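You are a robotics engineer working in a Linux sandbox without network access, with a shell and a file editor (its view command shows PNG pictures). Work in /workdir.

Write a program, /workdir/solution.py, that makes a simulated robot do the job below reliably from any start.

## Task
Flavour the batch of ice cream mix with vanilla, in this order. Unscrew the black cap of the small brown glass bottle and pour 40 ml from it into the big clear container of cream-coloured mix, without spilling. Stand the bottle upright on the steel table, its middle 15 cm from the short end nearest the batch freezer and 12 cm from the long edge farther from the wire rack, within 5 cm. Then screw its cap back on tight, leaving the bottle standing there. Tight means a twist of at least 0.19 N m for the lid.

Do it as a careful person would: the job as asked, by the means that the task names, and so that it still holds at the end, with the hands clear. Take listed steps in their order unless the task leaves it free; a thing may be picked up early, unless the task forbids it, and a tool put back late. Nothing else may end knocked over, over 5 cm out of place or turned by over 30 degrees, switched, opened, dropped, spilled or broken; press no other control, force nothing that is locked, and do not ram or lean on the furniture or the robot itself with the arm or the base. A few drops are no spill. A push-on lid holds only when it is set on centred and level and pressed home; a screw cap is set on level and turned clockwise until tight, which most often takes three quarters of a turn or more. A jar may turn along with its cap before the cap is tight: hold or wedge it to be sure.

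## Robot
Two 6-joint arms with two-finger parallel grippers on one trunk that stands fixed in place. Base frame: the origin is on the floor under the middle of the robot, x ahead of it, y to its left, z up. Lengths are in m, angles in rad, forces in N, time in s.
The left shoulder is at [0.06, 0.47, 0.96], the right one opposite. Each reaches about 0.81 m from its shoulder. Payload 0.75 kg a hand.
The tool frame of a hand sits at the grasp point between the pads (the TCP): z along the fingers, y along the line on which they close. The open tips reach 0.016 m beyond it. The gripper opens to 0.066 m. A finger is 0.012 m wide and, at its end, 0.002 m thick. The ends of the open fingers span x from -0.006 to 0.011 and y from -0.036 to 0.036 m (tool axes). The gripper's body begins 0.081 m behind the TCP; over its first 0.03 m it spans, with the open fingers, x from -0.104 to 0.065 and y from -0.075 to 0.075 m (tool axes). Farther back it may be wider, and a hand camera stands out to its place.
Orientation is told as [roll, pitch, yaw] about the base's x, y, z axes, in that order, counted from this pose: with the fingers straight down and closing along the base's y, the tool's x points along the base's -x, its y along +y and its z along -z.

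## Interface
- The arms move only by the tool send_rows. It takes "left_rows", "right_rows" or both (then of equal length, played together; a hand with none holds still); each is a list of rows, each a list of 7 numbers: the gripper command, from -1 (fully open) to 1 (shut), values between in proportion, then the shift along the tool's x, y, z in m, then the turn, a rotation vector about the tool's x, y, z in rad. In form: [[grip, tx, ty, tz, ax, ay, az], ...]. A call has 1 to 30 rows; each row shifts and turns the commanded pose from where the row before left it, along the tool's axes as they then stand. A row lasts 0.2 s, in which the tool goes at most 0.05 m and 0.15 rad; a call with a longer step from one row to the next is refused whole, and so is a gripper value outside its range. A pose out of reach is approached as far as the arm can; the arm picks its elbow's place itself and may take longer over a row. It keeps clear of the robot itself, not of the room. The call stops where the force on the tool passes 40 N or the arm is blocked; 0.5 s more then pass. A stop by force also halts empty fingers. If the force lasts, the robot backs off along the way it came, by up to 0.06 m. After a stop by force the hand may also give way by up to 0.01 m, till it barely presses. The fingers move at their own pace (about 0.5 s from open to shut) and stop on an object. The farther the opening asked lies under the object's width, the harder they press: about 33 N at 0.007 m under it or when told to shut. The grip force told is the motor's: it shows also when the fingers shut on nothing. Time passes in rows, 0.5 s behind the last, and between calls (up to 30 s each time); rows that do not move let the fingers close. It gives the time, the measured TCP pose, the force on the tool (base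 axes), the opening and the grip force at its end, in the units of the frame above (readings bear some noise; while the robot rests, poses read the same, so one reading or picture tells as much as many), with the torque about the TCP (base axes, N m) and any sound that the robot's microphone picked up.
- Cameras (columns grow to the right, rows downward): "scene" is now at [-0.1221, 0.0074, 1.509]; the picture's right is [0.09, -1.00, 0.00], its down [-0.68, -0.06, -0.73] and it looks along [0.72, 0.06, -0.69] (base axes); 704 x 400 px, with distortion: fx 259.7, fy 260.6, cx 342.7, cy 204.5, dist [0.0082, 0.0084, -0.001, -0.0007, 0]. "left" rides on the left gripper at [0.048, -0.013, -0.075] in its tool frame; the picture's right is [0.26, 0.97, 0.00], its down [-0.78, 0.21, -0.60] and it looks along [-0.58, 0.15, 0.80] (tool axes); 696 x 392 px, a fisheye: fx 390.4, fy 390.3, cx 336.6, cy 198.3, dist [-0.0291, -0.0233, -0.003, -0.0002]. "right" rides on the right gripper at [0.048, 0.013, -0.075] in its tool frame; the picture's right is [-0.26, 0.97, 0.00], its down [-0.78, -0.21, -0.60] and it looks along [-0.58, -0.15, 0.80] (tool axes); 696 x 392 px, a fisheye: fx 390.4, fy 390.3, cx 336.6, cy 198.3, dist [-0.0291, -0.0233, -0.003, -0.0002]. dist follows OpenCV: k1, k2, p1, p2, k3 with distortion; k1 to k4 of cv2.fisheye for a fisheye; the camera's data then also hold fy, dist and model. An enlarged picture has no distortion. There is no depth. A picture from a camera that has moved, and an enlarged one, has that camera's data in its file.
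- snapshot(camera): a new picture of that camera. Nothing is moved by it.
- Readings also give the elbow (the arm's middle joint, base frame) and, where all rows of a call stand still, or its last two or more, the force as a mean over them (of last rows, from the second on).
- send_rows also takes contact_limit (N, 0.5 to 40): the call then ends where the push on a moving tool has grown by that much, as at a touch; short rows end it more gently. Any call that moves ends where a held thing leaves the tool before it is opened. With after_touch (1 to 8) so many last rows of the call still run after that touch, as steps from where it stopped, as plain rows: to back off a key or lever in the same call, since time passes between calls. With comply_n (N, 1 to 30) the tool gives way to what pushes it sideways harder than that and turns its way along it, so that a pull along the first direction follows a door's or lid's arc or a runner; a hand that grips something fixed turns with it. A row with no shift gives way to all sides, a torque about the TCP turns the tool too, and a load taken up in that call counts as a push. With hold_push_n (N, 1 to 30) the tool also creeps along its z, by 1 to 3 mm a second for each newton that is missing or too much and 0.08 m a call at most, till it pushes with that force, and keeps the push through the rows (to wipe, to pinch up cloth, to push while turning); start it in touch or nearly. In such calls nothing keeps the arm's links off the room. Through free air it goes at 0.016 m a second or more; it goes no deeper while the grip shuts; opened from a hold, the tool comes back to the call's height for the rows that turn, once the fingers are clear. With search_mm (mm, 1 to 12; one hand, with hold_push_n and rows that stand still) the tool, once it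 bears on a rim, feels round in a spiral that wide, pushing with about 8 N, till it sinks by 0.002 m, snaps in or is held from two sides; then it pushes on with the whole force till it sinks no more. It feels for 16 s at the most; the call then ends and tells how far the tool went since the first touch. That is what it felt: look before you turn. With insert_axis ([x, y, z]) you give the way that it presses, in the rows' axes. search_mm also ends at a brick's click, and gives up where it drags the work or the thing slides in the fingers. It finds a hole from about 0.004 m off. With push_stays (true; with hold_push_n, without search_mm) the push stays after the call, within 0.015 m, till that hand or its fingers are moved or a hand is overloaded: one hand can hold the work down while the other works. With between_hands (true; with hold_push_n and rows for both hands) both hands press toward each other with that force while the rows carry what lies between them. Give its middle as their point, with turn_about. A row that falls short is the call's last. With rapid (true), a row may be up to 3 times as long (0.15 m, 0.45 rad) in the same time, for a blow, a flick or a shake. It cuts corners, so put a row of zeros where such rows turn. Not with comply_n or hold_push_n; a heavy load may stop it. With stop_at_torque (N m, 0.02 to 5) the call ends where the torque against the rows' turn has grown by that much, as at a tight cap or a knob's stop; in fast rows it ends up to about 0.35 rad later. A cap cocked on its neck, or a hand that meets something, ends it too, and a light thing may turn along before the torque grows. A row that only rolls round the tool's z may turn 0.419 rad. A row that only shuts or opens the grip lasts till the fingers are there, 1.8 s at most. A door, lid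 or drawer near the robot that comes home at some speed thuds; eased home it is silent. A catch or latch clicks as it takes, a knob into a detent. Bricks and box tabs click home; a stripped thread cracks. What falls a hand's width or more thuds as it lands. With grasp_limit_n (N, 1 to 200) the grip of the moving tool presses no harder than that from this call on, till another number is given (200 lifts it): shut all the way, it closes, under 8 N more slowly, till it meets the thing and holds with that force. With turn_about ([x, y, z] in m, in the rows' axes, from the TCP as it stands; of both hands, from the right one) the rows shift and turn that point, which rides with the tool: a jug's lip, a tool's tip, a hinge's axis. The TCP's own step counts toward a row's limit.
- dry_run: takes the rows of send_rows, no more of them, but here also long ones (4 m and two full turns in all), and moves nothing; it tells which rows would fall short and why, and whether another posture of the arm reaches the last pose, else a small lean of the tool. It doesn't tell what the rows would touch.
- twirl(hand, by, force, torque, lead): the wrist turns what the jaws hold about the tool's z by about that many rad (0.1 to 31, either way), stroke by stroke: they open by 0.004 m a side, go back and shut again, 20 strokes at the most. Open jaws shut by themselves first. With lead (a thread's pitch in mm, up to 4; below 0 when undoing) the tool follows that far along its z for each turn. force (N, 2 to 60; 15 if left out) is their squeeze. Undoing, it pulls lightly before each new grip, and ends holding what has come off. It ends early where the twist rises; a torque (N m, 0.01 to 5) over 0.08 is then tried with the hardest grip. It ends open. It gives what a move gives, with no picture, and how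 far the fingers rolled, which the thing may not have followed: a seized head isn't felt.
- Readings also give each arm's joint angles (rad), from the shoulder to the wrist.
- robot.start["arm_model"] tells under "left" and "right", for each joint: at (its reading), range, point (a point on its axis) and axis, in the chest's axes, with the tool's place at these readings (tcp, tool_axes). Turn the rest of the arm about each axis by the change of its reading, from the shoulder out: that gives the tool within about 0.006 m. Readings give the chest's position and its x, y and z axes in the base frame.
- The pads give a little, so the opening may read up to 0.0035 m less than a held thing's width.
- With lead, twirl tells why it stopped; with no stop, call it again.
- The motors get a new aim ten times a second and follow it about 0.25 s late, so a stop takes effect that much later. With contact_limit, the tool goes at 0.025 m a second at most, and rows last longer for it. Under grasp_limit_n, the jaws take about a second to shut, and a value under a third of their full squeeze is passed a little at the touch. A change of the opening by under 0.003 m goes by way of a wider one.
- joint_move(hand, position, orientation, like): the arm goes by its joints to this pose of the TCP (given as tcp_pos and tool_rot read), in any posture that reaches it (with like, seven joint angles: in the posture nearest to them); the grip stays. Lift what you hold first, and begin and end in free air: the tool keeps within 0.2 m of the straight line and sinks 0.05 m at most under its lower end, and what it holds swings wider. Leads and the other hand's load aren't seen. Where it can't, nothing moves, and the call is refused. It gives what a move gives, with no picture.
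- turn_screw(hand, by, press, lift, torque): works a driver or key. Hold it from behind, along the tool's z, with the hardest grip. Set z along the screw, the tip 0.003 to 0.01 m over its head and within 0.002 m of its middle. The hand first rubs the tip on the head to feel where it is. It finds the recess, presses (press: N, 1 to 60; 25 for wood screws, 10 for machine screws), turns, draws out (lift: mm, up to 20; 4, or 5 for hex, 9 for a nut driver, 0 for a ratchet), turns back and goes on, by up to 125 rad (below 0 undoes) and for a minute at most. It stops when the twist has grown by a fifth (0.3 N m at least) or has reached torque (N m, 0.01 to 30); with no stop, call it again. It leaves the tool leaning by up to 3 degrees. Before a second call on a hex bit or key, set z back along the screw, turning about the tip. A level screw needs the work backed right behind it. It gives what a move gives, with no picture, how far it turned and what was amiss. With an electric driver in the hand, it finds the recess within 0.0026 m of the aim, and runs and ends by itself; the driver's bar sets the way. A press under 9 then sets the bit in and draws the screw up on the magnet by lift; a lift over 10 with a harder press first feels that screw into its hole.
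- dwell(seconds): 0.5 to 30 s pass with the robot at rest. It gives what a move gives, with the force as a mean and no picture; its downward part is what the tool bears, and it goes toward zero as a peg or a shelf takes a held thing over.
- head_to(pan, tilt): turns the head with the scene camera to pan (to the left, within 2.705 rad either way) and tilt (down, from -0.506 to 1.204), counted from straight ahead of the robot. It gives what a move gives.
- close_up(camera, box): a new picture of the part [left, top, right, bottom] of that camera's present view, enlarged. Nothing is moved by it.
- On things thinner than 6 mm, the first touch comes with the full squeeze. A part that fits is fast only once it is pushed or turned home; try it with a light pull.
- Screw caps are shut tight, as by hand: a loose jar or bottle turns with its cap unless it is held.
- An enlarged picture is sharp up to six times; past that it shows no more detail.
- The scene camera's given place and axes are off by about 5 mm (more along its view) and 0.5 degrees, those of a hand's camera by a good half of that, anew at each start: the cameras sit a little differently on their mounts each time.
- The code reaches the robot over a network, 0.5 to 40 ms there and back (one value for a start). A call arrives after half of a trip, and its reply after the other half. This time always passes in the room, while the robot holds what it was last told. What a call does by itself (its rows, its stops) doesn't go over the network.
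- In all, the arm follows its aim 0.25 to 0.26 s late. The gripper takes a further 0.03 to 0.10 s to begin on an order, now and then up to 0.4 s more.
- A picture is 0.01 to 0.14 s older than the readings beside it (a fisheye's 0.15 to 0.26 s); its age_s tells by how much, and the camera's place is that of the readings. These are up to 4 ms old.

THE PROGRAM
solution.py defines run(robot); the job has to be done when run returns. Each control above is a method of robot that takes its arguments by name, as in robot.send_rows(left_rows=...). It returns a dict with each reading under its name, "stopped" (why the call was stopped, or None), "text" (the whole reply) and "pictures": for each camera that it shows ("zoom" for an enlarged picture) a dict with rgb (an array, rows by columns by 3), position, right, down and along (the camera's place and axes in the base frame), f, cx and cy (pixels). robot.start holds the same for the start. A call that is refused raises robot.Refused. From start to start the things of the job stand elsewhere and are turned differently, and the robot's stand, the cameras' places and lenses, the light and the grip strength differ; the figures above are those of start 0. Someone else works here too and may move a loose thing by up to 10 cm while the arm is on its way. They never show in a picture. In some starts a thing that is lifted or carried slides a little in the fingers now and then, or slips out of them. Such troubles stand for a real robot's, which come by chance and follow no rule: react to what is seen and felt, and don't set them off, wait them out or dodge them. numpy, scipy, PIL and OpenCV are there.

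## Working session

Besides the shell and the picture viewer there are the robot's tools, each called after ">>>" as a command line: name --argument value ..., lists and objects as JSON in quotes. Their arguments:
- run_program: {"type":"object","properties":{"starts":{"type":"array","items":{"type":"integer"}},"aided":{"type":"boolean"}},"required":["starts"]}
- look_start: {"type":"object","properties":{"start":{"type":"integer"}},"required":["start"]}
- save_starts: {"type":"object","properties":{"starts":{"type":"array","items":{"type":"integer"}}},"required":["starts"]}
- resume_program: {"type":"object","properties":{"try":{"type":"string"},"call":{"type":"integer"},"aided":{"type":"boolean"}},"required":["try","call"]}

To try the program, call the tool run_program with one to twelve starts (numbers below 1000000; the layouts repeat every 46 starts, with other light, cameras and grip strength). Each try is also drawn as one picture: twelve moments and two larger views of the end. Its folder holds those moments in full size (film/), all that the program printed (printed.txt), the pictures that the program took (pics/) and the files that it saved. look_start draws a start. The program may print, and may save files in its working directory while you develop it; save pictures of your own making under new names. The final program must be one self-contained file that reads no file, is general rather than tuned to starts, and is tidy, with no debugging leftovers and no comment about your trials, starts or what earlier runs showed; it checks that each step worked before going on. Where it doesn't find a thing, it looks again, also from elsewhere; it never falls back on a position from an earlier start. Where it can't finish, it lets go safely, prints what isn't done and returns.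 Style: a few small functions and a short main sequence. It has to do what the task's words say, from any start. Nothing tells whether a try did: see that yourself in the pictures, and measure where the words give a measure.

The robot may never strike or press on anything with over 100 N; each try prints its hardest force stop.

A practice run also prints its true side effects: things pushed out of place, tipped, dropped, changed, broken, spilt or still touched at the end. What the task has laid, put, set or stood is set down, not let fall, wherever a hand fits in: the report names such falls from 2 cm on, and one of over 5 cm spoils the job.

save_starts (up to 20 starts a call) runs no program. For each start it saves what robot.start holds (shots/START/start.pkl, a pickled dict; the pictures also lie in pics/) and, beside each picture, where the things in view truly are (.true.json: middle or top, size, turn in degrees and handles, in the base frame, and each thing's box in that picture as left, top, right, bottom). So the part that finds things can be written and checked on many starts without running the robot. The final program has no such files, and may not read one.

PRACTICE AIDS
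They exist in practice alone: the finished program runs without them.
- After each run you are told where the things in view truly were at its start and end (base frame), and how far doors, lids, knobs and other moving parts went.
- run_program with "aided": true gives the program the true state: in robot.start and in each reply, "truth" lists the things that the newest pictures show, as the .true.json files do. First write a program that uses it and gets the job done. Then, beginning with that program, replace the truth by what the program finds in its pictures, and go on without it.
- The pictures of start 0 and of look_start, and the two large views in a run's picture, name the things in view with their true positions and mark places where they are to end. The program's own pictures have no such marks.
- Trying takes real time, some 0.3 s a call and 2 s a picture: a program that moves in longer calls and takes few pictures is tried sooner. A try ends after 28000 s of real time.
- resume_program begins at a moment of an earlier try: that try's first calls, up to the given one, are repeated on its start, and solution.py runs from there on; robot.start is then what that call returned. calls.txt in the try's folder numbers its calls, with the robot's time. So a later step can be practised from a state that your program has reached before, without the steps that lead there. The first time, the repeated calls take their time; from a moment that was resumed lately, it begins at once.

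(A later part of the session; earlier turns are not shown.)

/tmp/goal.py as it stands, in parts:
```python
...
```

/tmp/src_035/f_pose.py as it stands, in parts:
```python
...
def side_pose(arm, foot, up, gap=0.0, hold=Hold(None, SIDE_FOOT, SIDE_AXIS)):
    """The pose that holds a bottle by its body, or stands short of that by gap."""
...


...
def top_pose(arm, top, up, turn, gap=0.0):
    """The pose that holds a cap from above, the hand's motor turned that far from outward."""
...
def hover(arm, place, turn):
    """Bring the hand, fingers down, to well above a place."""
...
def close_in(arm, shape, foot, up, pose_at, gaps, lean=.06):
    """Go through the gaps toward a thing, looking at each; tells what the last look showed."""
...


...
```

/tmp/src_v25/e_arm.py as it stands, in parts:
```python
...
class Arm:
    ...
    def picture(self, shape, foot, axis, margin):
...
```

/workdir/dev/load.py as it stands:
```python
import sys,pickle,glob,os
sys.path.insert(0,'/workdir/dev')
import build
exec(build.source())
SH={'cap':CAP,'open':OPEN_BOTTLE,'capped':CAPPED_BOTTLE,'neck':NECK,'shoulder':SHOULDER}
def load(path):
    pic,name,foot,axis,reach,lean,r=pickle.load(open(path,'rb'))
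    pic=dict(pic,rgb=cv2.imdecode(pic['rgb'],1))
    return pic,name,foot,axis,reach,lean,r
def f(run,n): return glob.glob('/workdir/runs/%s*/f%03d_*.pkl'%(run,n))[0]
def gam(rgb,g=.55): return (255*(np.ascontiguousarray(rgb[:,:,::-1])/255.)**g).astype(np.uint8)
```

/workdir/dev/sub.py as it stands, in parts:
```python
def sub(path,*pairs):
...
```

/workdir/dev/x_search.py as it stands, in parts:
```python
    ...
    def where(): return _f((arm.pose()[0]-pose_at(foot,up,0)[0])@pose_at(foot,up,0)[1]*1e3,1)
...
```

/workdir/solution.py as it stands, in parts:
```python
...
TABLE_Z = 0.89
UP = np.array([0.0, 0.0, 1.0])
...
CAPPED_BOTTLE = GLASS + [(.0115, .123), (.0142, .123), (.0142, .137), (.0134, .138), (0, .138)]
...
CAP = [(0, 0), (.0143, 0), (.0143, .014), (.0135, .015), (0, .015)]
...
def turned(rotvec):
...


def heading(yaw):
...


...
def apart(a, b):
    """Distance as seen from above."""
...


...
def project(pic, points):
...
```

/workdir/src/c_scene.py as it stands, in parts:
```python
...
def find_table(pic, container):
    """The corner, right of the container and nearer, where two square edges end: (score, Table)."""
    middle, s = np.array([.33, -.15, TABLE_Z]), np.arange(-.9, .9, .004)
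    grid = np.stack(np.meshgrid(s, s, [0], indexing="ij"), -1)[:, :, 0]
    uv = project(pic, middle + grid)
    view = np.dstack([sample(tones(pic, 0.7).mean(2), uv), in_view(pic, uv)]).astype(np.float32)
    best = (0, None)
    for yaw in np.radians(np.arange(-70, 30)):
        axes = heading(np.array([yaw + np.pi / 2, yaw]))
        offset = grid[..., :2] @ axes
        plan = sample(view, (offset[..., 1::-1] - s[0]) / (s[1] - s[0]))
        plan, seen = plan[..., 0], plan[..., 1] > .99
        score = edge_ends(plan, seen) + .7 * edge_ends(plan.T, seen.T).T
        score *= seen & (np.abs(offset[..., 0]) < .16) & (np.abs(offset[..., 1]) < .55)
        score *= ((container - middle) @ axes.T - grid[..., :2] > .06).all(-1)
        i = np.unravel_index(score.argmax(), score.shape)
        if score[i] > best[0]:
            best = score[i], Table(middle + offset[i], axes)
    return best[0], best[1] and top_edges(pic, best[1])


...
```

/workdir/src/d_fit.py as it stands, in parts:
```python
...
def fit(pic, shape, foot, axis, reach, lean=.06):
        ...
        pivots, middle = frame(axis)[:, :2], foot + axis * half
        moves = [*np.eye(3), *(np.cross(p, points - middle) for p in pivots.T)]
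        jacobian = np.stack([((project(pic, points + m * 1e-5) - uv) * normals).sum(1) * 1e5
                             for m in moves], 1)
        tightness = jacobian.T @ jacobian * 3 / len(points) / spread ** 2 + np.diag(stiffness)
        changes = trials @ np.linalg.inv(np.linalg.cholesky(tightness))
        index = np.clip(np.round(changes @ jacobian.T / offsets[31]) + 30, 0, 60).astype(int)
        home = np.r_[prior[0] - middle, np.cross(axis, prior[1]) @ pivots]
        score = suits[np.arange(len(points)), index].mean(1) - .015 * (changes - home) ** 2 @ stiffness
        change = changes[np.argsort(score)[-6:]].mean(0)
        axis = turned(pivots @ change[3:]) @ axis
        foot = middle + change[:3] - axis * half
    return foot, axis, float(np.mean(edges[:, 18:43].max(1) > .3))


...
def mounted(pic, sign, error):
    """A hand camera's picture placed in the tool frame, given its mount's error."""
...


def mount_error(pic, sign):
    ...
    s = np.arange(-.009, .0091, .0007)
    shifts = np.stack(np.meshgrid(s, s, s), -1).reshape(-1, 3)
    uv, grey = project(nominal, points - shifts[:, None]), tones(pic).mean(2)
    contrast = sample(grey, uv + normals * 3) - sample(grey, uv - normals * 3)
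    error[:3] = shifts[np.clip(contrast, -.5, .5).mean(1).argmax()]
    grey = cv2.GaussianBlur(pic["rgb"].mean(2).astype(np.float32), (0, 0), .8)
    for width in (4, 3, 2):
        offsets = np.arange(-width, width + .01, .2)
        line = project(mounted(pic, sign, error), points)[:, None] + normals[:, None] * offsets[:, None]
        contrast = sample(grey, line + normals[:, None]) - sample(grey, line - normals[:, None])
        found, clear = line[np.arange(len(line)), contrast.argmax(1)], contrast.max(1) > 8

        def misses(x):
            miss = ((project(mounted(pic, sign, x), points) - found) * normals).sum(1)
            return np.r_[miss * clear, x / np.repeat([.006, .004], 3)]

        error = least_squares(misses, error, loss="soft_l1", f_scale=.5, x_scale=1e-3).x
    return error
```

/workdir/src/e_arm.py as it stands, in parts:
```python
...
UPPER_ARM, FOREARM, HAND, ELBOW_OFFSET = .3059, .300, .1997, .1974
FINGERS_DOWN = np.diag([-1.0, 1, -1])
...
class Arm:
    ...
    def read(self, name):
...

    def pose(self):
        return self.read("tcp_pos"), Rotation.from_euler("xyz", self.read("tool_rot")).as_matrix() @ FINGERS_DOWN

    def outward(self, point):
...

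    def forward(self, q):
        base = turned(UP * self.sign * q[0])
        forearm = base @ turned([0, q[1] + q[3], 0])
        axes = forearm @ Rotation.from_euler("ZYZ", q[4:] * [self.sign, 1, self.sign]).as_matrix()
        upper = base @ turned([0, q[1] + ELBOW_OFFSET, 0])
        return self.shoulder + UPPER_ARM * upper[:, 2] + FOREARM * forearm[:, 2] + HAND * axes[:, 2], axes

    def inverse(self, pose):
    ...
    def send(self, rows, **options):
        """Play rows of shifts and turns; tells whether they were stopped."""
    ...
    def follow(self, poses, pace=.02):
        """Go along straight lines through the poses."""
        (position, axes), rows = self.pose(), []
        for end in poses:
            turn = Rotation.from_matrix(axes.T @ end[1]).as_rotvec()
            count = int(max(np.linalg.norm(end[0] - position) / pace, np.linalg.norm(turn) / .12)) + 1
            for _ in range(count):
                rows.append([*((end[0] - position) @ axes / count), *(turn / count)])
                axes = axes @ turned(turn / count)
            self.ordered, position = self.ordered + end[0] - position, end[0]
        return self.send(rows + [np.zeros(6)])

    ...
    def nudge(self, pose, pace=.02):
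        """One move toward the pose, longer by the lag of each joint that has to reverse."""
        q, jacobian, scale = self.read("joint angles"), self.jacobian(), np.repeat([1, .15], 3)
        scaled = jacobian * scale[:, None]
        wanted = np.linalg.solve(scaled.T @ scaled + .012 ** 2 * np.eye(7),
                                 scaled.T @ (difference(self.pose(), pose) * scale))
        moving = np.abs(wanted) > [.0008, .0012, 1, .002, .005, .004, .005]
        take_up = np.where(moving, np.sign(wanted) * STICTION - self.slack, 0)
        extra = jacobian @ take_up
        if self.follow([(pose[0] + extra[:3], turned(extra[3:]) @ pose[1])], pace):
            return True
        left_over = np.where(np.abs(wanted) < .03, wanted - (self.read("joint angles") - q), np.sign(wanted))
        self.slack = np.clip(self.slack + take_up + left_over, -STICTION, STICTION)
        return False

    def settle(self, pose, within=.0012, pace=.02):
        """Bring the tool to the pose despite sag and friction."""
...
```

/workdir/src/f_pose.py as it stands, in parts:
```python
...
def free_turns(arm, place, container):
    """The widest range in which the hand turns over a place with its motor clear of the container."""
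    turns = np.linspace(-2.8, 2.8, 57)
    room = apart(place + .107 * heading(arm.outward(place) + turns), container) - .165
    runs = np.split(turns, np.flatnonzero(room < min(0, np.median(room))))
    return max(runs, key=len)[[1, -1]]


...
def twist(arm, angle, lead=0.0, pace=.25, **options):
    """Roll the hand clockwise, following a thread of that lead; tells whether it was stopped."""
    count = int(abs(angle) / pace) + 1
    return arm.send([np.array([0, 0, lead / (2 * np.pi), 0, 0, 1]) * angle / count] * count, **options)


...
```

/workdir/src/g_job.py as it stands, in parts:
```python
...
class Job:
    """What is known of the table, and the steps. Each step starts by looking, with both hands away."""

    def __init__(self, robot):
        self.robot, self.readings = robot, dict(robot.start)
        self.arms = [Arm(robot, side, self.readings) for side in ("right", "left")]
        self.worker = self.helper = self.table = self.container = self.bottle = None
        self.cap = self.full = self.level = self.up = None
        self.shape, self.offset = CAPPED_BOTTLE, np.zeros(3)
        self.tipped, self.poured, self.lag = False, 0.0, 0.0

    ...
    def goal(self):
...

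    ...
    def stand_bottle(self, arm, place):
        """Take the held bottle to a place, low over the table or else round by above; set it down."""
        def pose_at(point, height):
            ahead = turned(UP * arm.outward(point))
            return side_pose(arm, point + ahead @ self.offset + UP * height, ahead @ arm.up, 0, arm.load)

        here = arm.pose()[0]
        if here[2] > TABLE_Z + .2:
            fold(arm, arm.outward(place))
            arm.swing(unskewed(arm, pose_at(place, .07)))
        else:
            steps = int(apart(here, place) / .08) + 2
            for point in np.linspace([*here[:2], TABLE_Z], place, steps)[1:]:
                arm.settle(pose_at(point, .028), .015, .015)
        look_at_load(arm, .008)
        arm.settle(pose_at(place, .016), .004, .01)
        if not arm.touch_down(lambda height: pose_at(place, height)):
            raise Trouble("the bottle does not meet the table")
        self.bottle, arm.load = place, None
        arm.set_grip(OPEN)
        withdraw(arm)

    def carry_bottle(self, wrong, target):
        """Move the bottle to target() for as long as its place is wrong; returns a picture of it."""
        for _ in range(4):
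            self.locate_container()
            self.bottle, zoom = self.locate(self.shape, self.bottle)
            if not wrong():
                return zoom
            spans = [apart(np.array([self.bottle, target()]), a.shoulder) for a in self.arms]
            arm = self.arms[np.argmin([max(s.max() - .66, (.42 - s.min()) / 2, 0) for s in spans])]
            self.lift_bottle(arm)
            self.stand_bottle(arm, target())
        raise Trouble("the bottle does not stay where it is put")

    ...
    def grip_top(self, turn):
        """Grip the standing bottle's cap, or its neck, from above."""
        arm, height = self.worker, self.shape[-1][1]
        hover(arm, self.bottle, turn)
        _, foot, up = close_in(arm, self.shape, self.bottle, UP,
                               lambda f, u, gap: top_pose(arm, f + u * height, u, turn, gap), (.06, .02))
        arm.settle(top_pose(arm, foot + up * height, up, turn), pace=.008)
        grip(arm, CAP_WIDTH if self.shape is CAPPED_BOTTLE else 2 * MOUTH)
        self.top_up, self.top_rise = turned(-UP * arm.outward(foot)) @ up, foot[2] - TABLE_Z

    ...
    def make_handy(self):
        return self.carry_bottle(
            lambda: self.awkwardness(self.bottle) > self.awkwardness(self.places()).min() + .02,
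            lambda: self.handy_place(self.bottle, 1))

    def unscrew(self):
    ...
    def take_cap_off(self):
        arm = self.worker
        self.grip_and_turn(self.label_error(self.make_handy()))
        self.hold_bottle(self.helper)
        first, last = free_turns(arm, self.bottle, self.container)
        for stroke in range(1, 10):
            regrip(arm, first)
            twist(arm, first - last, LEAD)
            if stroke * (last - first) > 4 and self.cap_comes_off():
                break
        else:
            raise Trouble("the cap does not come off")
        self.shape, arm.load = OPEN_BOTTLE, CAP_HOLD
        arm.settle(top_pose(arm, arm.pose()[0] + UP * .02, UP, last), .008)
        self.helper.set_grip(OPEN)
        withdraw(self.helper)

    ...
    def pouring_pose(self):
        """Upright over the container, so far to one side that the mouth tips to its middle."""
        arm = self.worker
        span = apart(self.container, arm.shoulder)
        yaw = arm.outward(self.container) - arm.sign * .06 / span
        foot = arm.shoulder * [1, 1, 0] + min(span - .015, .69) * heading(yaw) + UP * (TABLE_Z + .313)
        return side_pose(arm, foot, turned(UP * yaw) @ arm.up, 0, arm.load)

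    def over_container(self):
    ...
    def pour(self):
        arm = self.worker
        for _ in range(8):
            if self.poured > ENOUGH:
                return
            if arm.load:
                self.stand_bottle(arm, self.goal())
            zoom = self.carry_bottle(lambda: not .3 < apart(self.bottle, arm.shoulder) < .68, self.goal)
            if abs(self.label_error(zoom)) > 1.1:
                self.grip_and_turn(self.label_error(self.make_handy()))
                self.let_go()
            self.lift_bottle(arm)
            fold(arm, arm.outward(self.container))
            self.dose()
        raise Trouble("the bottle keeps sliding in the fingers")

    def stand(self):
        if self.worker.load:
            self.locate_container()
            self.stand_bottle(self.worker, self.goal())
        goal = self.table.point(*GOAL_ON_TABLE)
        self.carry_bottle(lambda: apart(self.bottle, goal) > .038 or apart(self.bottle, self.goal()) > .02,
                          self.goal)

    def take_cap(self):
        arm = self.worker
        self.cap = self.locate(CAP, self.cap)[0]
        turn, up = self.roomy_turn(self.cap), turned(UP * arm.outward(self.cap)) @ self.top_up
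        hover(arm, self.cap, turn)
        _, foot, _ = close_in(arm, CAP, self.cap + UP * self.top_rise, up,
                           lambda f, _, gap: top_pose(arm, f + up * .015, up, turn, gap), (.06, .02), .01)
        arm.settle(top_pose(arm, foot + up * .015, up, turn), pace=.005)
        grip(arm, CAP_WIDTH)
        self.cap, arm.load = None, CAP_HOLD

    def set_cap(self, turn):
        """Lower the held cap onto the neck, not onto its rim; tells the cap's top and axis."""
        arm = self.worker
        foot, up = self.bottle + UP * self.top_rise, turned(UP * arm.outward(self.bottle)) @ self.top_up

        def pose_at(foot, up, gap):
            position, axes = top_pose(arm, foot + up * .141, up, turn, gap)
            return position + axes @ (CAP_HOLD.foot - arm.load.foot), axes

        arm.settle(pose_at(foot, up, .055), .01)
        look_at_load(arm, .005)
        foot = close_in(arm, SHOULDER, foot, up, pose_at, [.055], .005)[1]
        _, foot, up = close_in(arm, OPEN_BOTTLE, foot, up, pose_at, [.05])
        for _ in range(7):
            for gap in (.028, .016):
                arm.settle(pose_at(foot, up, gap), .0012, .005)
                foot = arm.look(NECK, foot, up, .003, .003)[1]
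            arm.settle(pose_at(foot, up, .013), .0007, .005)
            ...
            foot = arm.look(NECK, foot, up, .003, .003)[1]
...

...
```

```bash
cd /workdir; cp -r src /tmp/src_037; sed -i 's/np.arange(-70, 30)/np.arange(-100, 30)/' src/c_scene.py; (time python3 /tmp/goal.py 0 > /tmp/g0.txt) & python3 /tmp/goal.py 1 > /tmp/g1.txt; wait; sort -n /tmp/g0.txt /tmp/g1.txt; awk 'length>100{print FILENAME": "FNR": "length}' src/*.py
```

```text
 0 cont 1.93 table 0.74 bottle 0.56 goal [ 0.347 -0.102] err [0. 0.] in table axes [0. 0.] bottle err [-4. -5.] dyaw 0.0 d [0.47 0.64]
 1 cont 1.83 table 0.71 bottle 0.81 goal [ 0.351 -0.206] err [0. 0.] in table axes [0. 0.] bottle err [ 1. -6.] dyaw 0.0 d [0.39 0.74]
 2 cont 1.81 table 0.68 bottle 0.69 goal [ 0.405 -0.2  ] err [0. 0.] in table axes [0. 0.] bottle err [ 8. -1.] dyaw 0.0 d [0.44 0.75]
 3 cont 1.78 table 0.75 bottle 0.62 goal [ 0.348 -0.196] err [0. 0.] in table axes [0. 0.] bottle err [-3.  1.] dyaw 0.0 d [0.4  0.73]
 4 cont 1.29 table 0.70 bottle 0.75 goal [0.34  0.051] err [0. 0.] in table axes [0. 0.] bottle err [-3. -0.] dyaw 0.0 d [0.59 0.5 ]
 5 cont 1.78 table 0.76 bottle 0.73 goal [ 0.418 -0.061] err [0. 0.] in table axes [0. 0.] bottle err [-7.  4.] dyaw 0.0 d [0.54 0.64]
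 6 cont 1.53 table 0.73 bottle 0.69 goal [0.347 0.042] err [0. 0.] in table axes [0. 0.] bottle err [-2. -9.] dyaw 0.0 d [0.59 0.51]
 7 cont 1.76 table 0.72 bottle 0.69 goal [0.343 0.051] err [0. 0.] in table axes [0. 0.] bottle err [-8. -3.] dyaw 0.0 d [0.59 0.51]
 8 cont 1.83 table 0.74 bottle 0.77 goal [ 0.346 -0.194] err [0. 0.] in table axes [0. 0.] bottle err [-3.  4.] dyaw 0.0 d [0.4  0.72]
 9 cont 1.77 table 0.70 bottle 0.77 goal [0.351 0.05 ] err [0. 0.] in table axes [0. 0.] bottle err [ 3. -5.] dyaw 0.0 d [0.6  0.51]
10 cont 1.63 table 0.66 bottle 0.75 goal [0.345 0.055] err [0. 0.] in table axes [0. 0.] bottle err [-2.  4.] dyaw 0.0 d [0.6 0.5]
11 cont 1.92 table 0.73 bottle 0.87 goal [ 0.348 -0.25 ] err [0. 0.] in table axes [0. 0.] bottle err [ 0. -4.] dyaw 0.0 d [0.36 0.78]
12 cont 1.93 table 0.71 bottle 0.82 goal [0.356 0.048] err [0. 0.] in table axes [0. 0.] bottle err [-0. -4.] dyaw 0.0 d [0.6  0.51]
13 cont 1.55 table 0.78 bottle 0.80 goal [ 0.422 -0.071] err [0. 0.] in table axes [0. 0.] bottle err [-6. -3.] dyaw 0.0 d [0.54 0.65]
14 cont 1.72 table 0.71 bottle 0.77 goal [0.346 0.051] err [0. 0.] in table axes [0. 0.] bottle err [-4. -2.] dyaw 0.0 d [0.59 0.51]
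15 cont 1.82 table 0.75 bottle 0.38 goal [ 0.365 -0.204] err [0. 0.] in table axes [0. 0.] bottle err [16. -1.] dyaw 0.0 d [0.4  0.74]
16 cont 1.84 table 0.65 bottle 0.69 goal [ 0.404 -0.166] err [0. 0.] in table axes [0. 0.] bottle err [ 6. -9.] dyaw 0.0 d [0.46 0.72]
17 cont 1.99 table 0.72 bottle 0.65 goal [ 0.347 -0.153] err [0. 0.] in table axes [0. 0.] bottle err [-1. -1.] dyaw 0.0 d [0.43 0.69]
18 cont 1.98 table 0.79 bottle 0.92 goal [ 0.428 -0.071] err [0. 0.] in table axes [0. 0.] bottle err [11. -2.] dyaw 0.0 d [0.54 0.65]
19 cont 1.84 table 0.75 bottle 0.69 goal [ 0.342 -0.193] err [0. 0.] in table axes [0. 0.] bottle err [-9.  3.] dyaw 0.0 d [0.4  0.72]
20 cont 1.75 table 0.76 bottle 0.61 goal [ 0.351 -0.255] err [0. 0.] in table axes [0. 0.] bottle err [ 1. -3.] dyaw 0.0 d [0.36 0.78]
21 cont 1.78 table 0.69 bottle 0.72 goal [0.398 0.102] err [0. 0.] in table axes [0. 0.] bottle err [-5.  1.] dyaw 0.0 d [0.66 0.5 ]
22 cont 1.80 table 0.76 bottle 0.91 goal [ 0.426 -0.075] err [0. 0.] in table axes [0. 0.] bottle err [ 3. -5.] dyaw 0.0 d [0.54 0.66]
23 cont 1.76 table 0.72 bottle 0.61 goal [0.345 0.164] err [0. 0.] in table axes [0. 0.] bottle err [-8.  8.] dyaw 0.0 d [0.7  0.42]
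24 cont 1.87 table 0.67 bottle 0.75 goal [ 0.355 -0.157] err [0. 0.] in table axes [0. 0.] bottle err [ 5. -6.] dyaw 0.0 d [0.43 0.69]
25 cont 1.65 table 0.72 bottle 0.80 goal [0.348 0.06 ] err [0. 0.] in table axes [0. 0.] bottle err [-3.  6.] dyaw 0.0 d [0.6 0.5]
26 cont 1.94 table 0.75 bottle 0.80 goal [ 0.347 -0.246] err [0. 0.] in table axes [0. 0.] bottle err [5. 5.] dyaw 0.0 d [0.36 0.77]
27 cont 1.92 table 0.73 bottle 0.67 goal [ 0.357 -0.198] err [0. 0.] in table axes [0. 0.] bottle err [ 8. -2.] dyaw 0.0 d [0.4  0.73]
28 cont 1.66 table 0.70 bottle 0.56 goal [0.348 0.056] err [0. 0.] in table axes [0. 0.] bottle err [1. 2.] dyaw 0.0 d [0.6 0.5]
29 cont 1.63 table 0.70 bottle 0.82 goal [ 0.342 -0.153] err [0. 0.] in table axes [0. 0.] bottle err [-9. -8.] dyaw 0.0 d [0.42 0.68]
30 cont 1.85 table 0.73 bottle 0.93 goal [ 0.352 -0.249] err [0. 0.] in table axes [0. 0.] bottle err [-3. -1.] dyaw 0.0 d [0.37 0.78]
31 cont 1.82 table 0.67 bottle 0.69 goal [ 0.401 -0.405] err [ 35. 265.] in table axes [264.  39.] bottle err [ 3. -3.] dyaw -92.0 d [0.35 0.94]
32 cont 1.41 table 0.69 bottle 0.82 goal [0.345 0.052] err [0. 0.] in table axes [0. 0.] bottle err [-4. -1.] dyaw 0.0 d [0.59 0.51]
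33 cont 1.84 table 0.75 bottle 0.89 goal [ 0.438 -0.062] err [0. 0.] in table axes [0. 0.] bottle err [16. 14.] dyaw 0.0 d [0.56 0.65]
src/d_fit.py: 101: 103
src/d_fit.py: 157: 104
src/e_arm.py: 32: 113
src/e_arm.py: 42: 106
src/e_arm.py: 87: 102
src/e_arm.py: 123: 109
src/f_pose.py: 46: 102
src/f_pose.py: 144: 103
src/g_job.py: 6: 103
src/g_job.py: 120: 102
src/g_job.py: 123: 105
src/g_job.py: 142: 101
src/g_job.py: 180: 105
src/g_job.py: 243: 102
src/g_job.py: 325: 104
src/g_job.py: 339: 107
src/g_job.py: 348: 106
src/g_job.py: 356: 104
real	1m59.771s
user	1m52.730s
sys	0m5.966s
```

```bash
cd /workdir; sed -i 's/np.arange(-100, 30)/np.arange(-70, 30)/' src/c_scene.py; cat dev/sub.py; python3 - <<'E'
exec(open('/workdir/dev/sub.py').read())
sub('src/d_fit.py',
'''        score = suits[np.arange(len(points)), index].mean(1) - .015 * (changes - home) ** 2 @ stiffness
''','''        score = suits[np.arange(len(points)), index].mean(1)
        score -= .015 * (changes - home) ** 2 @ stiffness
''',
'''        line = project(mounted(pic, sign, error), points)[:, None] + normals[:, None] * offsets[:, None]
''','''        line = project(mounted(pic, sign, error), points)[:, None]
        line = line + normals[:, None] * offsets[:, None]
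''')
sub('src/e_arm.py',
'''        return self.read("tcp_pos"), Rotation.from_euler("xyz", self.read("tool_rot")).as_matrix() @ FINGERS_DOWN
''','''        turn = Rotation.from_euler("xyz", self.read("tool_rot")).as_matrix()
        return self.read("tcp_pos"), turn @ FINGERS_DOWN
''',
'''        return self.shoulder + UPPER_ARM * upper[:, 2] + FOREARM * forearm[:, 2] + HAND * axes[:, 2], axes
''','''        wrist = self.shoulder + UPPER_ARM * upper[:, 2] + FOREARM * forearm[:, 2]
        return wrist + HAND * axes[:, 2], axes
''',
'''            count = int(max(np.linalg.norm(end[0] - position) / pace, np.linalg.norm(turn) / .12)) + 1
''','''            way = end[0] - position
            count = int(max(np.linalg.norm(way) / pace, np.linalg.norm(turn) / .12)) + 1
''',
'''[*((end[0] - position) @ axes / count), *(turn / count)]''','''[*(way @ axes / count), *(turn / count)]''',
'''self.ordered + end[0] - position, end[0]''','''self.ordered + way, end[0]''',
'''        left_over = np.where(np.abs(wanted) < .03, wanted - (self.read("joint angles") - q), np.sign(wanted))
''','''        went = self.read("joint angles") - q
        left_over = np.where(np.abs(wanted) < .03, wanted - went, np.sign(wanted))
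''')
sub('src/f_pose.py',
'''"""The widest range in which the hand turns over a place with its motor clear of the container."""''',
'''"""The widest range of the hand's turns over a place that keeps its motor off the container."""''',
'''    return arm.send([np.array([0, 0, lead / (2 * np.pi), 0, 0, 1]) * angle / count] * count, **options)
''','''    row = np.array([0, 0, lead / (2 * np.pi), 0, 0, 1]) * angle / count
    return arm.send([row] * count, **options)
''')
sub('src/g_job.py',
'''"""What is known of the table, and the steps. Each step starts by looking, with both hands away."""''',
'''"""What is known of the table, and the steps. Each step starts by looking, the hands away."""''',
'''            return side_pose(arm, point + ahead @ self.offset + UP * height, ahead @ arm.up, 0, arm.load)
''','''            foot = point + ahead @ self.offset + UP * height
            return side_pose(arm, foot, ahead @ arm.up, 0, arm.load)
''',
'''"""Take the held bottle to a place, low over the table or else round by above; set it down."""''',
'''"""Take the held bottle to a place, low over the table or from above, and set it down."""''',
'''"""Move the bottle to target() for as long as its place is wrong; returns a picture of it."""''',
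'''"""Move the bottle to target() for as long as its place is wrong; returns its picture."""''',
'''        arm, height = self.worker, self.shape[-1][1]
        hover(arm, self.bottle, turn)
        _, foot, up = close_in(arm, self.shape, self.bottle, UP,
                               lambda f, u, gap: top_pose(arm, f + u * height, u, turn, gap), (.06, .02))
        arm.settle(top_pose(arm, foot + up * height, up, turn), pace=.008)
''','''        arm = self.worker

        def pose_at(foot, up, gap):
            return top_pose(arm, foot + up * self.shape[-1][1], up, turn, gap)

        hover(arm, self.bottle, turn)
        _, foot, up = close_in(arm, self.shape, self.bottle, UP, pose_at, (.06, .02))
        arm.settle(pose_at(foot, up, 0), pace=.008)
''',
'''        foot = arm.shoulder * [1, 1, 0] + min(span - .015, .69) * heading(yaw) + UP * (TABLE_Z + .313)
        return side_pose(arm, foot, turned(UP * yaw) @ arm.up, 0, arm.load)
''','''        below = arm.shoulder * [1, 1, 0] + min(span - .015, .69) * heading(yaw)
        return side_pose(arm, below + UP * (TABLE_Z + .313), turned(UP * yaw) @ arm.up, 0, arm.load)
''',
'''            zoom = self.carry_bottle(lambda: not .3 < apart(self.bottle, arm.shoulder) < .68, self.goal)
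''','''            zoom = self.carry_bottle(lambda: not .3 < apart(self.bottle, arm.shoulder) < .68,
                                     self.goal)
''',
'''        self.carry_bottle(lambda: apart(self.bottle, goal) > .038 or apart(self.bottle, self.goal()) > .02,
                          self.goal)
''','''        self.carry_bottle(
            lambda: apart(self.bottle, goal) > .038 or apart(self.bottle, self.goal()) > .02,
            self.goal)
''',
'''        hover(arm, self.cap, turn)
        _, foot, _ = close_in(arm, CAP, self.cap + UP * self.top_rise, up,
                           lambda f, _, gap: top_pose(arm, f + up * .015, up, turn, gap), (.06, .02), .01)
        arm.settle(top_pose(arm, foot + up * .015, up, turn), pace=.005)
''','''
        def pose_at(foot, _, gap):
            return top_pose(arm, foot + up * .015, up, turn, gap)

        hover(arm, self.cap, turn)
        foot = close_in(arm, CAP, self.cap + UP * self.top_rise, up, pose_at, (.06, .02), .01)[1]
        arm.settle(pose_at(foot, up, 0), pace=.005)
''',
'''        foot, up = self.bottle + UP * self.top_rise, turned(UP * arm.outward(self.bottle)) @ self.top_up
''','''        foot = self.bottle + UP * self.top_rise
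        up = turned(UP * arm.outward(self.bottle)) @ self.top_up
''',
'''        self.shape, self.offset = CAPPED_BOTTLE, np.zeros(3)
''','''        self.shape, self.offset, self.top_up, self.top_rise = CAPPED_BOTTLE, np.zeros(3), UP, 0.0
''')
E
awk 'length>100{print FILENAME": "FNR": "length}' src/*.py; python3 dev/build.py debug; python3 -m pyflakes solution.py 2>&1 | head
```

```text
def sub(path,*pairs):
    path='/workdir/'+path; s=open(path).read()
    for a,b in zip(pairs[::2],pairs[1::2]):
        assert s.count(a)>=1,(path,a)
        s=s.replace(a,b)
    open(path,'w').write(s)
def between(path,a,b,new):
    path='/workdir/'+path; s=open(path).read(); i=s.index(a); j=s.index(b,i+1) if b else len(s)
    open(path,'w').write(s[:i]+new+s[j:])
['a_head.py', 'b_geom.py', 'c_scene.py', 'd_fit.py', 'd2_bottle.py', 'e_arm.py', 'f_pose.py', 'g_job.py'] 1424 lines
python3.13: No module named pyflakes
```

>>> run_program --starts '[12,17,19,22,23,24]' --aided true

```text
start 12: the program ran to its end; ended at 423 s after 329 calls; force stops 0; side effects: none; picture: runs/038_start12/film.png
truly, at the start (base frame, m): vanilla extract bottle middle [0.298, 0.185, 0.957], turned -5.0 degrees; clear mix container middle [0.58, 0.168, 1.032], turned -73.0 degrees; soap pump middle [0.479, 0.35, 1.066], slid to -0.0 (shut 0.0, open 0.013); big white pail middle [0.45, 0.571, 1.007], turned -20.0 degrees; tall white ice cream tub middle [0.45, 0.571, 1.027], turned -90.0 degrees; lilac hand soap middle [0.475, 0.353, 0.965], turned 2.0 degrees; lid middle [0.298, 0.185, 1.021], turned -5.0 degrees; white spatula middle [0.716, 0.471, 1.011], turned -70.0 degrees; short white ice cream tub middle [0.7, 0.465, 0.998], turned -90.0 degrees; white tasting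 spoon middle [0.471, 0.811, 0.951], turned -50.0 degrees
truly, at the end (base frame, m): vanilla extract bottle middle [0.352, 0.062, 0.957], turned 25.0 degrees; clear mix container middle [0.58, 0.168, 1.032], turned -73.0 degrees; soap pump middle [0.479, 0.35, 1.066], slid to -0.0 (shut 0.0, open 0.013); lilac hand soap middle [0.475, 0.353, 0.965], turned 2.0 degrees; big white pail middle [0.45, 0.571, 1.007], turned -20.0 degrees; tall white ice cream tub middle [0.45, 0.571, 1.027], turned -90.0 degrees; lid middle [0.352, 0.062, 1.021], turned -112.0 degrees
truly, parts that move: soap pump slides from 0 (shut) to 13 (open) mm: -0 at the start, -0 to -0 on the way, -0 at the end
[422.7 #329] Poured 38 ml; the bottle stands at its place, its cap tight.

start 17: the program ran to its end; ended at 501 s after 387 calls; force stops 0; side effects: none; picture: runs/038_start17/film.png
truly, at the start (base frame, m): vanilla extract bottle middle [0.38, 0.068, 0.957], turned -79.0 degrees; clear mix container middle [0.577, -0.174, 1.032], turned 16.0 degrees; big white pail middle [0.456, 0.373, 1.007], turned -23.0 degrees; tall white ice cream tub middle [0.454, 0.374, 1.027], turned -92.0 degrees; white tasting spoon middle [0.471, 0.611, 0.951], turned -50.0 degrees; white tasting spoon middle [0.48, 0.628, 0.946], turned -58.0 degrees; caramel-stained tasting spoon middle [0.491, 0.636, 0.943], turned -66.0 degrees; tub of tasting spoons middle [0.49, 0.638, 0.946], turned -90.0 degrees; white tasting spoon middle [0.504, 0.639, 0.946], turned -74.0 degrees; white tasting spoon middle [0.524, 0.635, 0.952], turned -81.0 degrees; soap pump middle [0.479, 0.15, 1.066], slid to -0.0 (shut 0.0, open 0.013); lilac hand soap middle [0.475, 0.153, 0.965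], turned 2.0 degrees; lid middle [0.38, 0.068, 1.021], turned -79.0 degrees; lid middle [0.745, 0.478, 1.183], turned -80.0 degrees
truly, at the end (base frame, m): vanilla extract bottle middle [0.347, -0.147, 0.957], turned 171.0 degrees; clear mix container middle [0.577, -0.174, 1.032], turned 16.0 degrees; big white pail middle [0.456, 0.373, 1.007], turned -23.0 degrees; tall white ice cream tub middle [0.454, 0.374, 1.027], turned -92.0 degrees; soap pump middle [0.479, 0.15, 1.066], slid to -0.0 (shut 0.0, open 0.013); lid middle [0.745, 0.478, 1.183], turned -80.0 degrees; lid middle [0.347, -0.147, 1.021], turned -153.0 degrees; lilac hand soap middle [0.475, 0.153, 0.965], turned 2.0 degrees; white spatula middle [0.716, 0.271, 1.011], turned -70.0 degrees
truly, parts that move: soap pump slides from 0 (shut) to 13 (open) mm: -0 at the start, -0 to -0 on the way, -0 at the end
[207.9 #153] Could not pour the vanilla: the liquid's level is not to be seen.
[499.6 #387] Poured 40 ml; the bottle stands at its place, its cap tight.

start 19: the program ran to its end; ended at 375 s after 285 calls; force stops 0; side effects: none; picture: runs/038_start19/film.png
truly, at the start (base frame, m): vanilla extract bottle middle [0.328, -0.174, 0.957], turned -153.0 degrees; clear mix container middle [0.57, -0.126, 1.032], turned -16.0 degrees; big white pail middle [0.45, 0.321, 1.007], turned -20.0 degrees; tall white ice cream tub middle [0.45, 0.321, 1.027], turned -90.0 degrees; white tasting spoon middle [0.471, 0.561, 0.951], turned -50.0 degrees; white tasting spoon middle [0.48, 0.578, 0.946], turned -58.0 degrees; caramel-stained tasting spoon middle [0.491, 0.586, 0.943], turned -66.0 degrees; tub of tasting spoons middle [0.49, 0.588, 0.946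], turned -90.0 degrees; white tasting spoon middle [0.504, 0.589, 0.946], turned -74.0 degrees; lid middle [0.328, -0.174, 1.021], turned -153.0 degrees; white tasting spoon middle [0.524, 0.585, 0.952], turned -81.0 degrees; soap pump middle [0.479, 0.1, 1.066], slid to -0.0 (shut 0.0, open 0.013); lid middle [0.745, 0.428, 1.183], turned -80.0 degrees
truly, at the end (base frame, m): vanilla extract bottle middle [0.34, -0.181, 0.957], turned 157.0 degrees; clear mix container middle [0.57, -0.126, 1.032], turned -16.0 degrees; big white pail middle [0.45, 0.321, 1.007], turned -20.0 degrees; tall white ice cream tub middle [0.45, 0.321, 1.027], turned -90.0 degrees; lid middle [0.34, -0.181, 1.021], turned -144.0 degrees; lid middle [0.745, 0.428, 1.183], turned -80.0 degrees; soap pump middle [0.479, 0.1, 1.066], slid to -0.0 (shut 0.0, open 0.013); white tasting spoon middle [0.471, 0.561, 0.951], turned -50.0 degrees
truly, parts that move: soap pump slides from 0 (shut) to 13 (open) mm: -0 at the start, -0 to -0 on the way, -0 at the end
[374.4 #285] Poured 43 ml; the bottle stands at its place, its cap tight.

start 22: the program ran to its end; ended at 450 s after 354 calls; force stops 1, the hardest at 40 N; side effects: none; picture: runs/038_start22/film.png
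truly, at the start (base frame, m): vanilla extract bottle middle [0.458, 0.02, 0.957], turned 129.0 degrees; clear mix container middle [0.6, -0.207, 1.032], turned 177.0 degrees
truly, at the end (base frame, m): vanilla extract bottle middle [0.41, -0.086, 0.957], turned 127.0 degrees; clear mix container middle [0.6, -0.207, 1.032], turned 177.0 degrees; prep table right end top [0.983, 0.12, 0.89], turned -135.0 degrees; lid middle [0.41, -0.086, 1.021], turned -115.0 degrees
truly, parts that move: soap pump slides from 0 (shut) to 13 (open) mm: -0 at the start, -0 to -0 on the way, -0 at the end
[449.5 #354] Poured 44 ml; the bottle stands at its place, its cap tight.

start 23: the program ran to its end; ended at 348 s after 277 calls; force stops 0; side effects: none; picture: runs/038_start23/film.png
truly, at the start (base frame, m): vanilla extract bottle middle [0.274, 0.168, 0.957], turned 134.0 degrees; clear mix container middle [0.595, 0.228, 1.032], turned -8.0 degrees; soap pump middle [0.479, 0.45, 1.066], slid to -0.0 (shut 0.0, open 0.013); lilac hand soap middle [0.475, 0.453, 0.965], turned 2.0 degrees; big white pail middle [0.45, 0.671, 1.007], turned -20.0 degrees; tall white ice cream tub middle [0.45, 0.671, 1.027], turned -90.0 degrees; lid middle [0.274, 0.168, 1.021], turned 134.0 degrees; white spatula middle [0.716, 0.571, 1.011], turned -70.0 degrees; short white ice cream tub middle [0.7, 0.565, 0.998], turned -90.0 degrees
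truly, at the end (base frame, m): vanilla extract bottle middle [0.346, 0.158, 0.957], turned 100.0 degrees; clear mix container middle [0.595, 0.228, 1.032], turned -7.0 degrees; soap pump middle [0.479, 0.45, 1.066], slid to -0.0 (shut 0.0, open 0.013); lid middle [0.346, 0.158, 1.021], turned 14.0 degrees; lilac hand soap middle [0.475, 0.453, 0.965], turned 2.0 degrees
truly, parts that move: soap pump slides from 0 (shut) to 13 (open) mm: -0 at the start, -0 to -0 on the way, -0 at the end
[347.1 #277] Poured 40 ml; the bottle stands at its place, its cap tight.

start 24: the program ran to its end; ended at 351 s after 273 calls; force stops 0; side effects: none; picture: runs/038_start24/film.png
truly, at the start (base frame, m): vanilla extract bottle middle [0.302, -0.052, 0.957], turned 58.0 degrees; clear mix container middle [0.555, -0.156, 1.032], turned -178.0 degrees; big white pail middle [0.45, 0.371, 1.007], turned -20.0 degrees; tall white ice cream tub middle [0.45, 0.371, 1.027], turned -90.0 degrees; white tasting spoon middle [0.471, 0.611, 0.951], turned -50.0 degrees; white tasting spoon middle [0.48, 0.628, 0.946], turned -58.0 degrees; caramel-stained tasting spoon middle [0.491, 0.636, 0.943], turned -66.0 degrees; tub of tasting spoons middle [0.49, 0.638, 0.946], turned -90.0 degrees; white tasting spoon middle [0.504, 0.639, 0.946], turned -74.0 degrees; white tasting spoon middle [0.524, 0.635, 0.952], turned -81.0 degrees; soap pump middle [0.479, 0.15, 1.066], slid to -0.0 (shut 0.0, open 0.013); lilac hand soap middle [0.475, 0.153, 0.965], turned 2.0 degrees; lid middle [0.302, -0.052, 1.021], turned 58.0 degrees; lid middle [0.745, 0.478, 1.183], turned -80.0 degrees
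truly, at the end (base frame, m): vanilla extract bottle middle [0.331, -0.142, 0.957], turned 106.0 degrees; clear mix container middle [0.555, -0.156, 1.032], turned -178.0 degrees; big white pail middle [0.45, 0.371, 1.007], turned -20.0 degrees; tall white ice cream tub middle [0.45, 0.371, 1.027], turned -90.0 degrees; soap pump middle [0.479, 0.15, 1.066], slid to -0.0 (shut 0.0, open 0.013); lid middle [0.745, 0.478, 1.183], turned -80.0 degrees; lid middle [0.331, -0.142, 1.021], turned -61.0 degrees; lilac hand soap middle [0.475, 0.153, 0.965], turned 2.0 degrees; white spatula middle [0.716, 0.271, 1.011], turned -70.0 degrees
truly, parts that move: soap pump slides from 0 (shut) to 13 (open) mm: -0 at the start, -0 to -0 on the way, -0 at the end
[349.9 #273] Poured 38 ml; the bottle stands at its place, its cap tight.
```

```bash
cd /workdir; for s in 12 17 19 22 23 24; do echo "== $s"; grep -E "liquid_surface|tip aim|Could|STOPPED.*40 N|withstands|tighten " runs/038_start$s/log.txt | cut -c1-170; done
```

```text
== 12
[133.9 #95]   liquid_surface level 0.0830 up [-0.017, -0.002, 1.0] clear 0.62 vol 197.0
[146.7 #106]   liquid_surface level 0.0836 up [-0.978, -0.023, -0.209] clear 0.55 vol 198.5
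[160.7 #114]   tip aim 77.4 reached 77.0 poured before 0.0 lag 0.00 (8)
[163.2 #118]   liquid_surface level 0.0775 up [-0.977, -0.029, -0.21] clear 0.73 vol 183.5
[176.6 #125]   tip aim 79.4 reached 79.7 poured before 14.2 lag 0.58 (7)
[178.3 #128]   liquid_surface level 0.0709 up [-0.977, -0.024, -0.214] clear 0.74 vol 167.3
[192.6 #136]   tip aim 80.2 reached 79.9 poured before 30.5 lag 0.90 (8)
[194.2 #139]   liquid_surface level 0.0697 up [-0.976, -0.015, -0.218] clear 0.75 vol 164.3
[208.0 #147]   tip aim 80.4 reached 80.3 poured before 33.4 lag 1.01 (8)
[213.7 #154]   liquid_surface level 0.0683 up [-0.977, -0.019, -0.214] clear 0.74 vol 160.8
[227.6 #162]   tip aim 80.6 reached 80.3 poured before 36.9 lag 1.06 (8)
[229.1 #165]   liquid_surface level 0.0679 up [-0.977, -0.013, -0.214] clear 0.75 vol 159.8
[401.1 #313]   withstands 0.46 (6)
[401.1 #313]   tighten 5.39 (13)
== 17
[193.5 #141]   liquid_surface level 0.0842 up [-0.017, 0.022, 1.0] clear 0.55 vol 200.0
[207.9 #153]   liquid_surface level 0.0846 up [-0.977, -0.003, -0.214] clear 0.19 vol 201.0
Could not pour the vanilla: the liquid's level is not to be seen.
[262.0 #197]   liquid_surface level 0.0838 up [-0.016, 0.028, 0.999] clear 0.59 vol 199.0
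[276.3 #209]   liquid_surface level 0.0844 up [-0.975, 0.004, -0.221] clear 0.22 vol 200.5
[290.3 #217]   tip aim 77.1 reached 76.8 poured before 0.0 lag 0.00 (8)
[292.8 #221]   liquid_surface level 0.0743 up [-0.975, 0.004, -0.22] clear 0.73 vol 175.7
[305.8 #228]   tip aim 78.3 reached 78.1 poured before 24.1 lag -0.58 (7)
[307.3 #231]   liquid_surface level 0.0711 up [-0.975, -0.001, -0.221] clear 0.75 vol 167.8
[321.2 #239]   tip aim 78.7 reached 78.5 poured before 32.0 lag -0.44 (8)
[323.0 #242]   liquid_surface level 0.0701 up [-0.975, -0.011, -0.223] clear 0.75 vol 165.3
[337.2 #250]   tip aim 78.9 reached 78.8 poured before 34.5 lag -0.30 (8)
[339.8 #254]   liquid_surface level 0.0689 up [-0.975, 0.009, -0.221] clear 0.75 vol 162.3
[353.3 #261]   tip aim 79.0 reached 78.8 poured before 37.4 lag -0.27 (7)
[357.4 #266]   liquid_surface level 0.0677 up [-0.975, 0.009, -0.22] clear 0.75 vol 159.4
[478.4 #371]   withstands 0.68 (7)
[478.4 #371]   tighten 4.63 (12)
== 19
[141.3 #96]   liquid_surface level 0.0836 up [0.039, 0.014, 0.999] clear 0.50 vol 198.5
[159.2 #113]   liquid_surface level 0.0840 up [-0.96, -0.006, -0.281] clear 0.57 vol 199.5
[173.6 #121]   tip aim 77.2 reached 76.9 poured before 0.0 lag 0.00 (8)
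[177.0 #126]   liquid_surface level 0.0748 up [-0.959, 0.0, -0.283] clear 0.64 vol 176.9
[189.9 #133]   tip aim 78.6 reached 78.5 poured before 22.1 lag -0.30 (7)
[191.5 #136]   liquid_surface level 0.0694 up [-0.959, 0.001, -0.284] clear 0.59 vol 163.6
[204.7 #143]   tip aim 79.0 reached 78.7 poured before 35.4 lag -0.36 (7)
[209.0 #149]   liquid_surface level 0.0692 up [-0.959, 0.0, -0.283] clear 0.57 vol 163.1
[222.7 #157]   tip aim 79.2 reached 79.1 poured before 36.0 lag -0.12 (8)
[225.3 #161]   liquid_surface level 0.0662 up [-0.959, 0.015, -0.282] clear 0.53 vol 155.7
[353.6 #269]   withstands 0.61 (7)
[353.6 #269]   tighten 4.92 (15)
== 22
[197.9 #146]   liquid_surface level 0.0838 up [0.037, 0.045, 0.998] clear 0.50 vol 199.0
[217.3 #163]   liquid_surface level 0.0848 up [-0.964, -0.032, -0.264] clear 0.39 vol 201.4
[230.9 #170]   tip aim 77.1 reached 76.9 poured before 0.0 lag 0.00 (7)
[238.6 #180]   liquid_surface level 0.0739 up [-0.951, -0.028, -0.308] clear 0.43 vol 174.7
[252.0 #187]   tip aim 78.9 reached 78.9 poured before 25.5 lag 0.00 (7)
[253.8 #190]   liquid_surface level 0.0665 up [-0.951, -0.028, -0.308] clear 0.52 vol 156.5
[370.4 #296]   STOPPED send_rows stopped in row 8 (right hand): the force on the tool passed its limit at 40 N (the readings are from after the stop); the commanded pose 
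[428.5 #338]   withstands 0.45 (4)
[428.5 #338]   tighten 5.02 (10)
== 23
[137.7 #100]   liquid_surface level 0.0840 up [0.132, 0.023, 0.991] clear 0.60 vol 199.5
[150.3 #111]   liquid_surface level 0.0844 up [-0.977, 0.033, -0.212] clear 0.22 vol 200.5
[164.3 #119]   tip aim 77.1 reached 76.9 poured before 0.0 lag 0.00 (8)
[172.6 #129]   liquid_surface level 0.0736 up [-0.977, 0.028, -0.213] clear 0.78 vol 173.9
[186.0 #136]   tip aim 78.9 reached 78.9 poured before 26.0 lag 0.00 (7)
[196.4 #148]   liquid_surface level 0.0678 up [-0.978, 0.014, -0.21] clear 0.78 vol 159.7
[326.8 #261]   withstands 0.47 (7)
[326.8 #261]   tighten 4.83 (13)
== 24
[128.9 #94]   liquid_surface level 0.0838 up [0.071, -0.031, 0.997] clear 0.52 vol 199.0
[145.3 #109]   liquid_surface level 0.0846 up [-0.972, -0.002, -0.234] clear 0.32 vol 201.0
[158.9 #117]   tip aim 77.1 reached 77.2 poured before 0.0 lag 0.00 (8)
[161.7 #121]   liquid_surface level 0.0742 up [-0.972, -0.006, -0.233] clear 0.75 vol 175.4
[175.4 #129]   tip aim 78.6 reached 78.5 poured before 24.6 lag -0.25 (8)
[176.8 #132]   liquid_surface level 0.0704 up [-0.971, -0.016, -0.238] clear 0.75 vol 166.1
[190.7 #140]   tip aim 79.0 reached 78.8 poured before 33.9 lag -0.20 (8)
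[197.0 #148]   liquid_surface level 0.0686 up [-0.972, -0.002, -0.237] clear 0.73 vol 161.6
[329.6 #257]   withstands 0.52 (7)
[329.6 #257]   tighten 7.29 (17)
```

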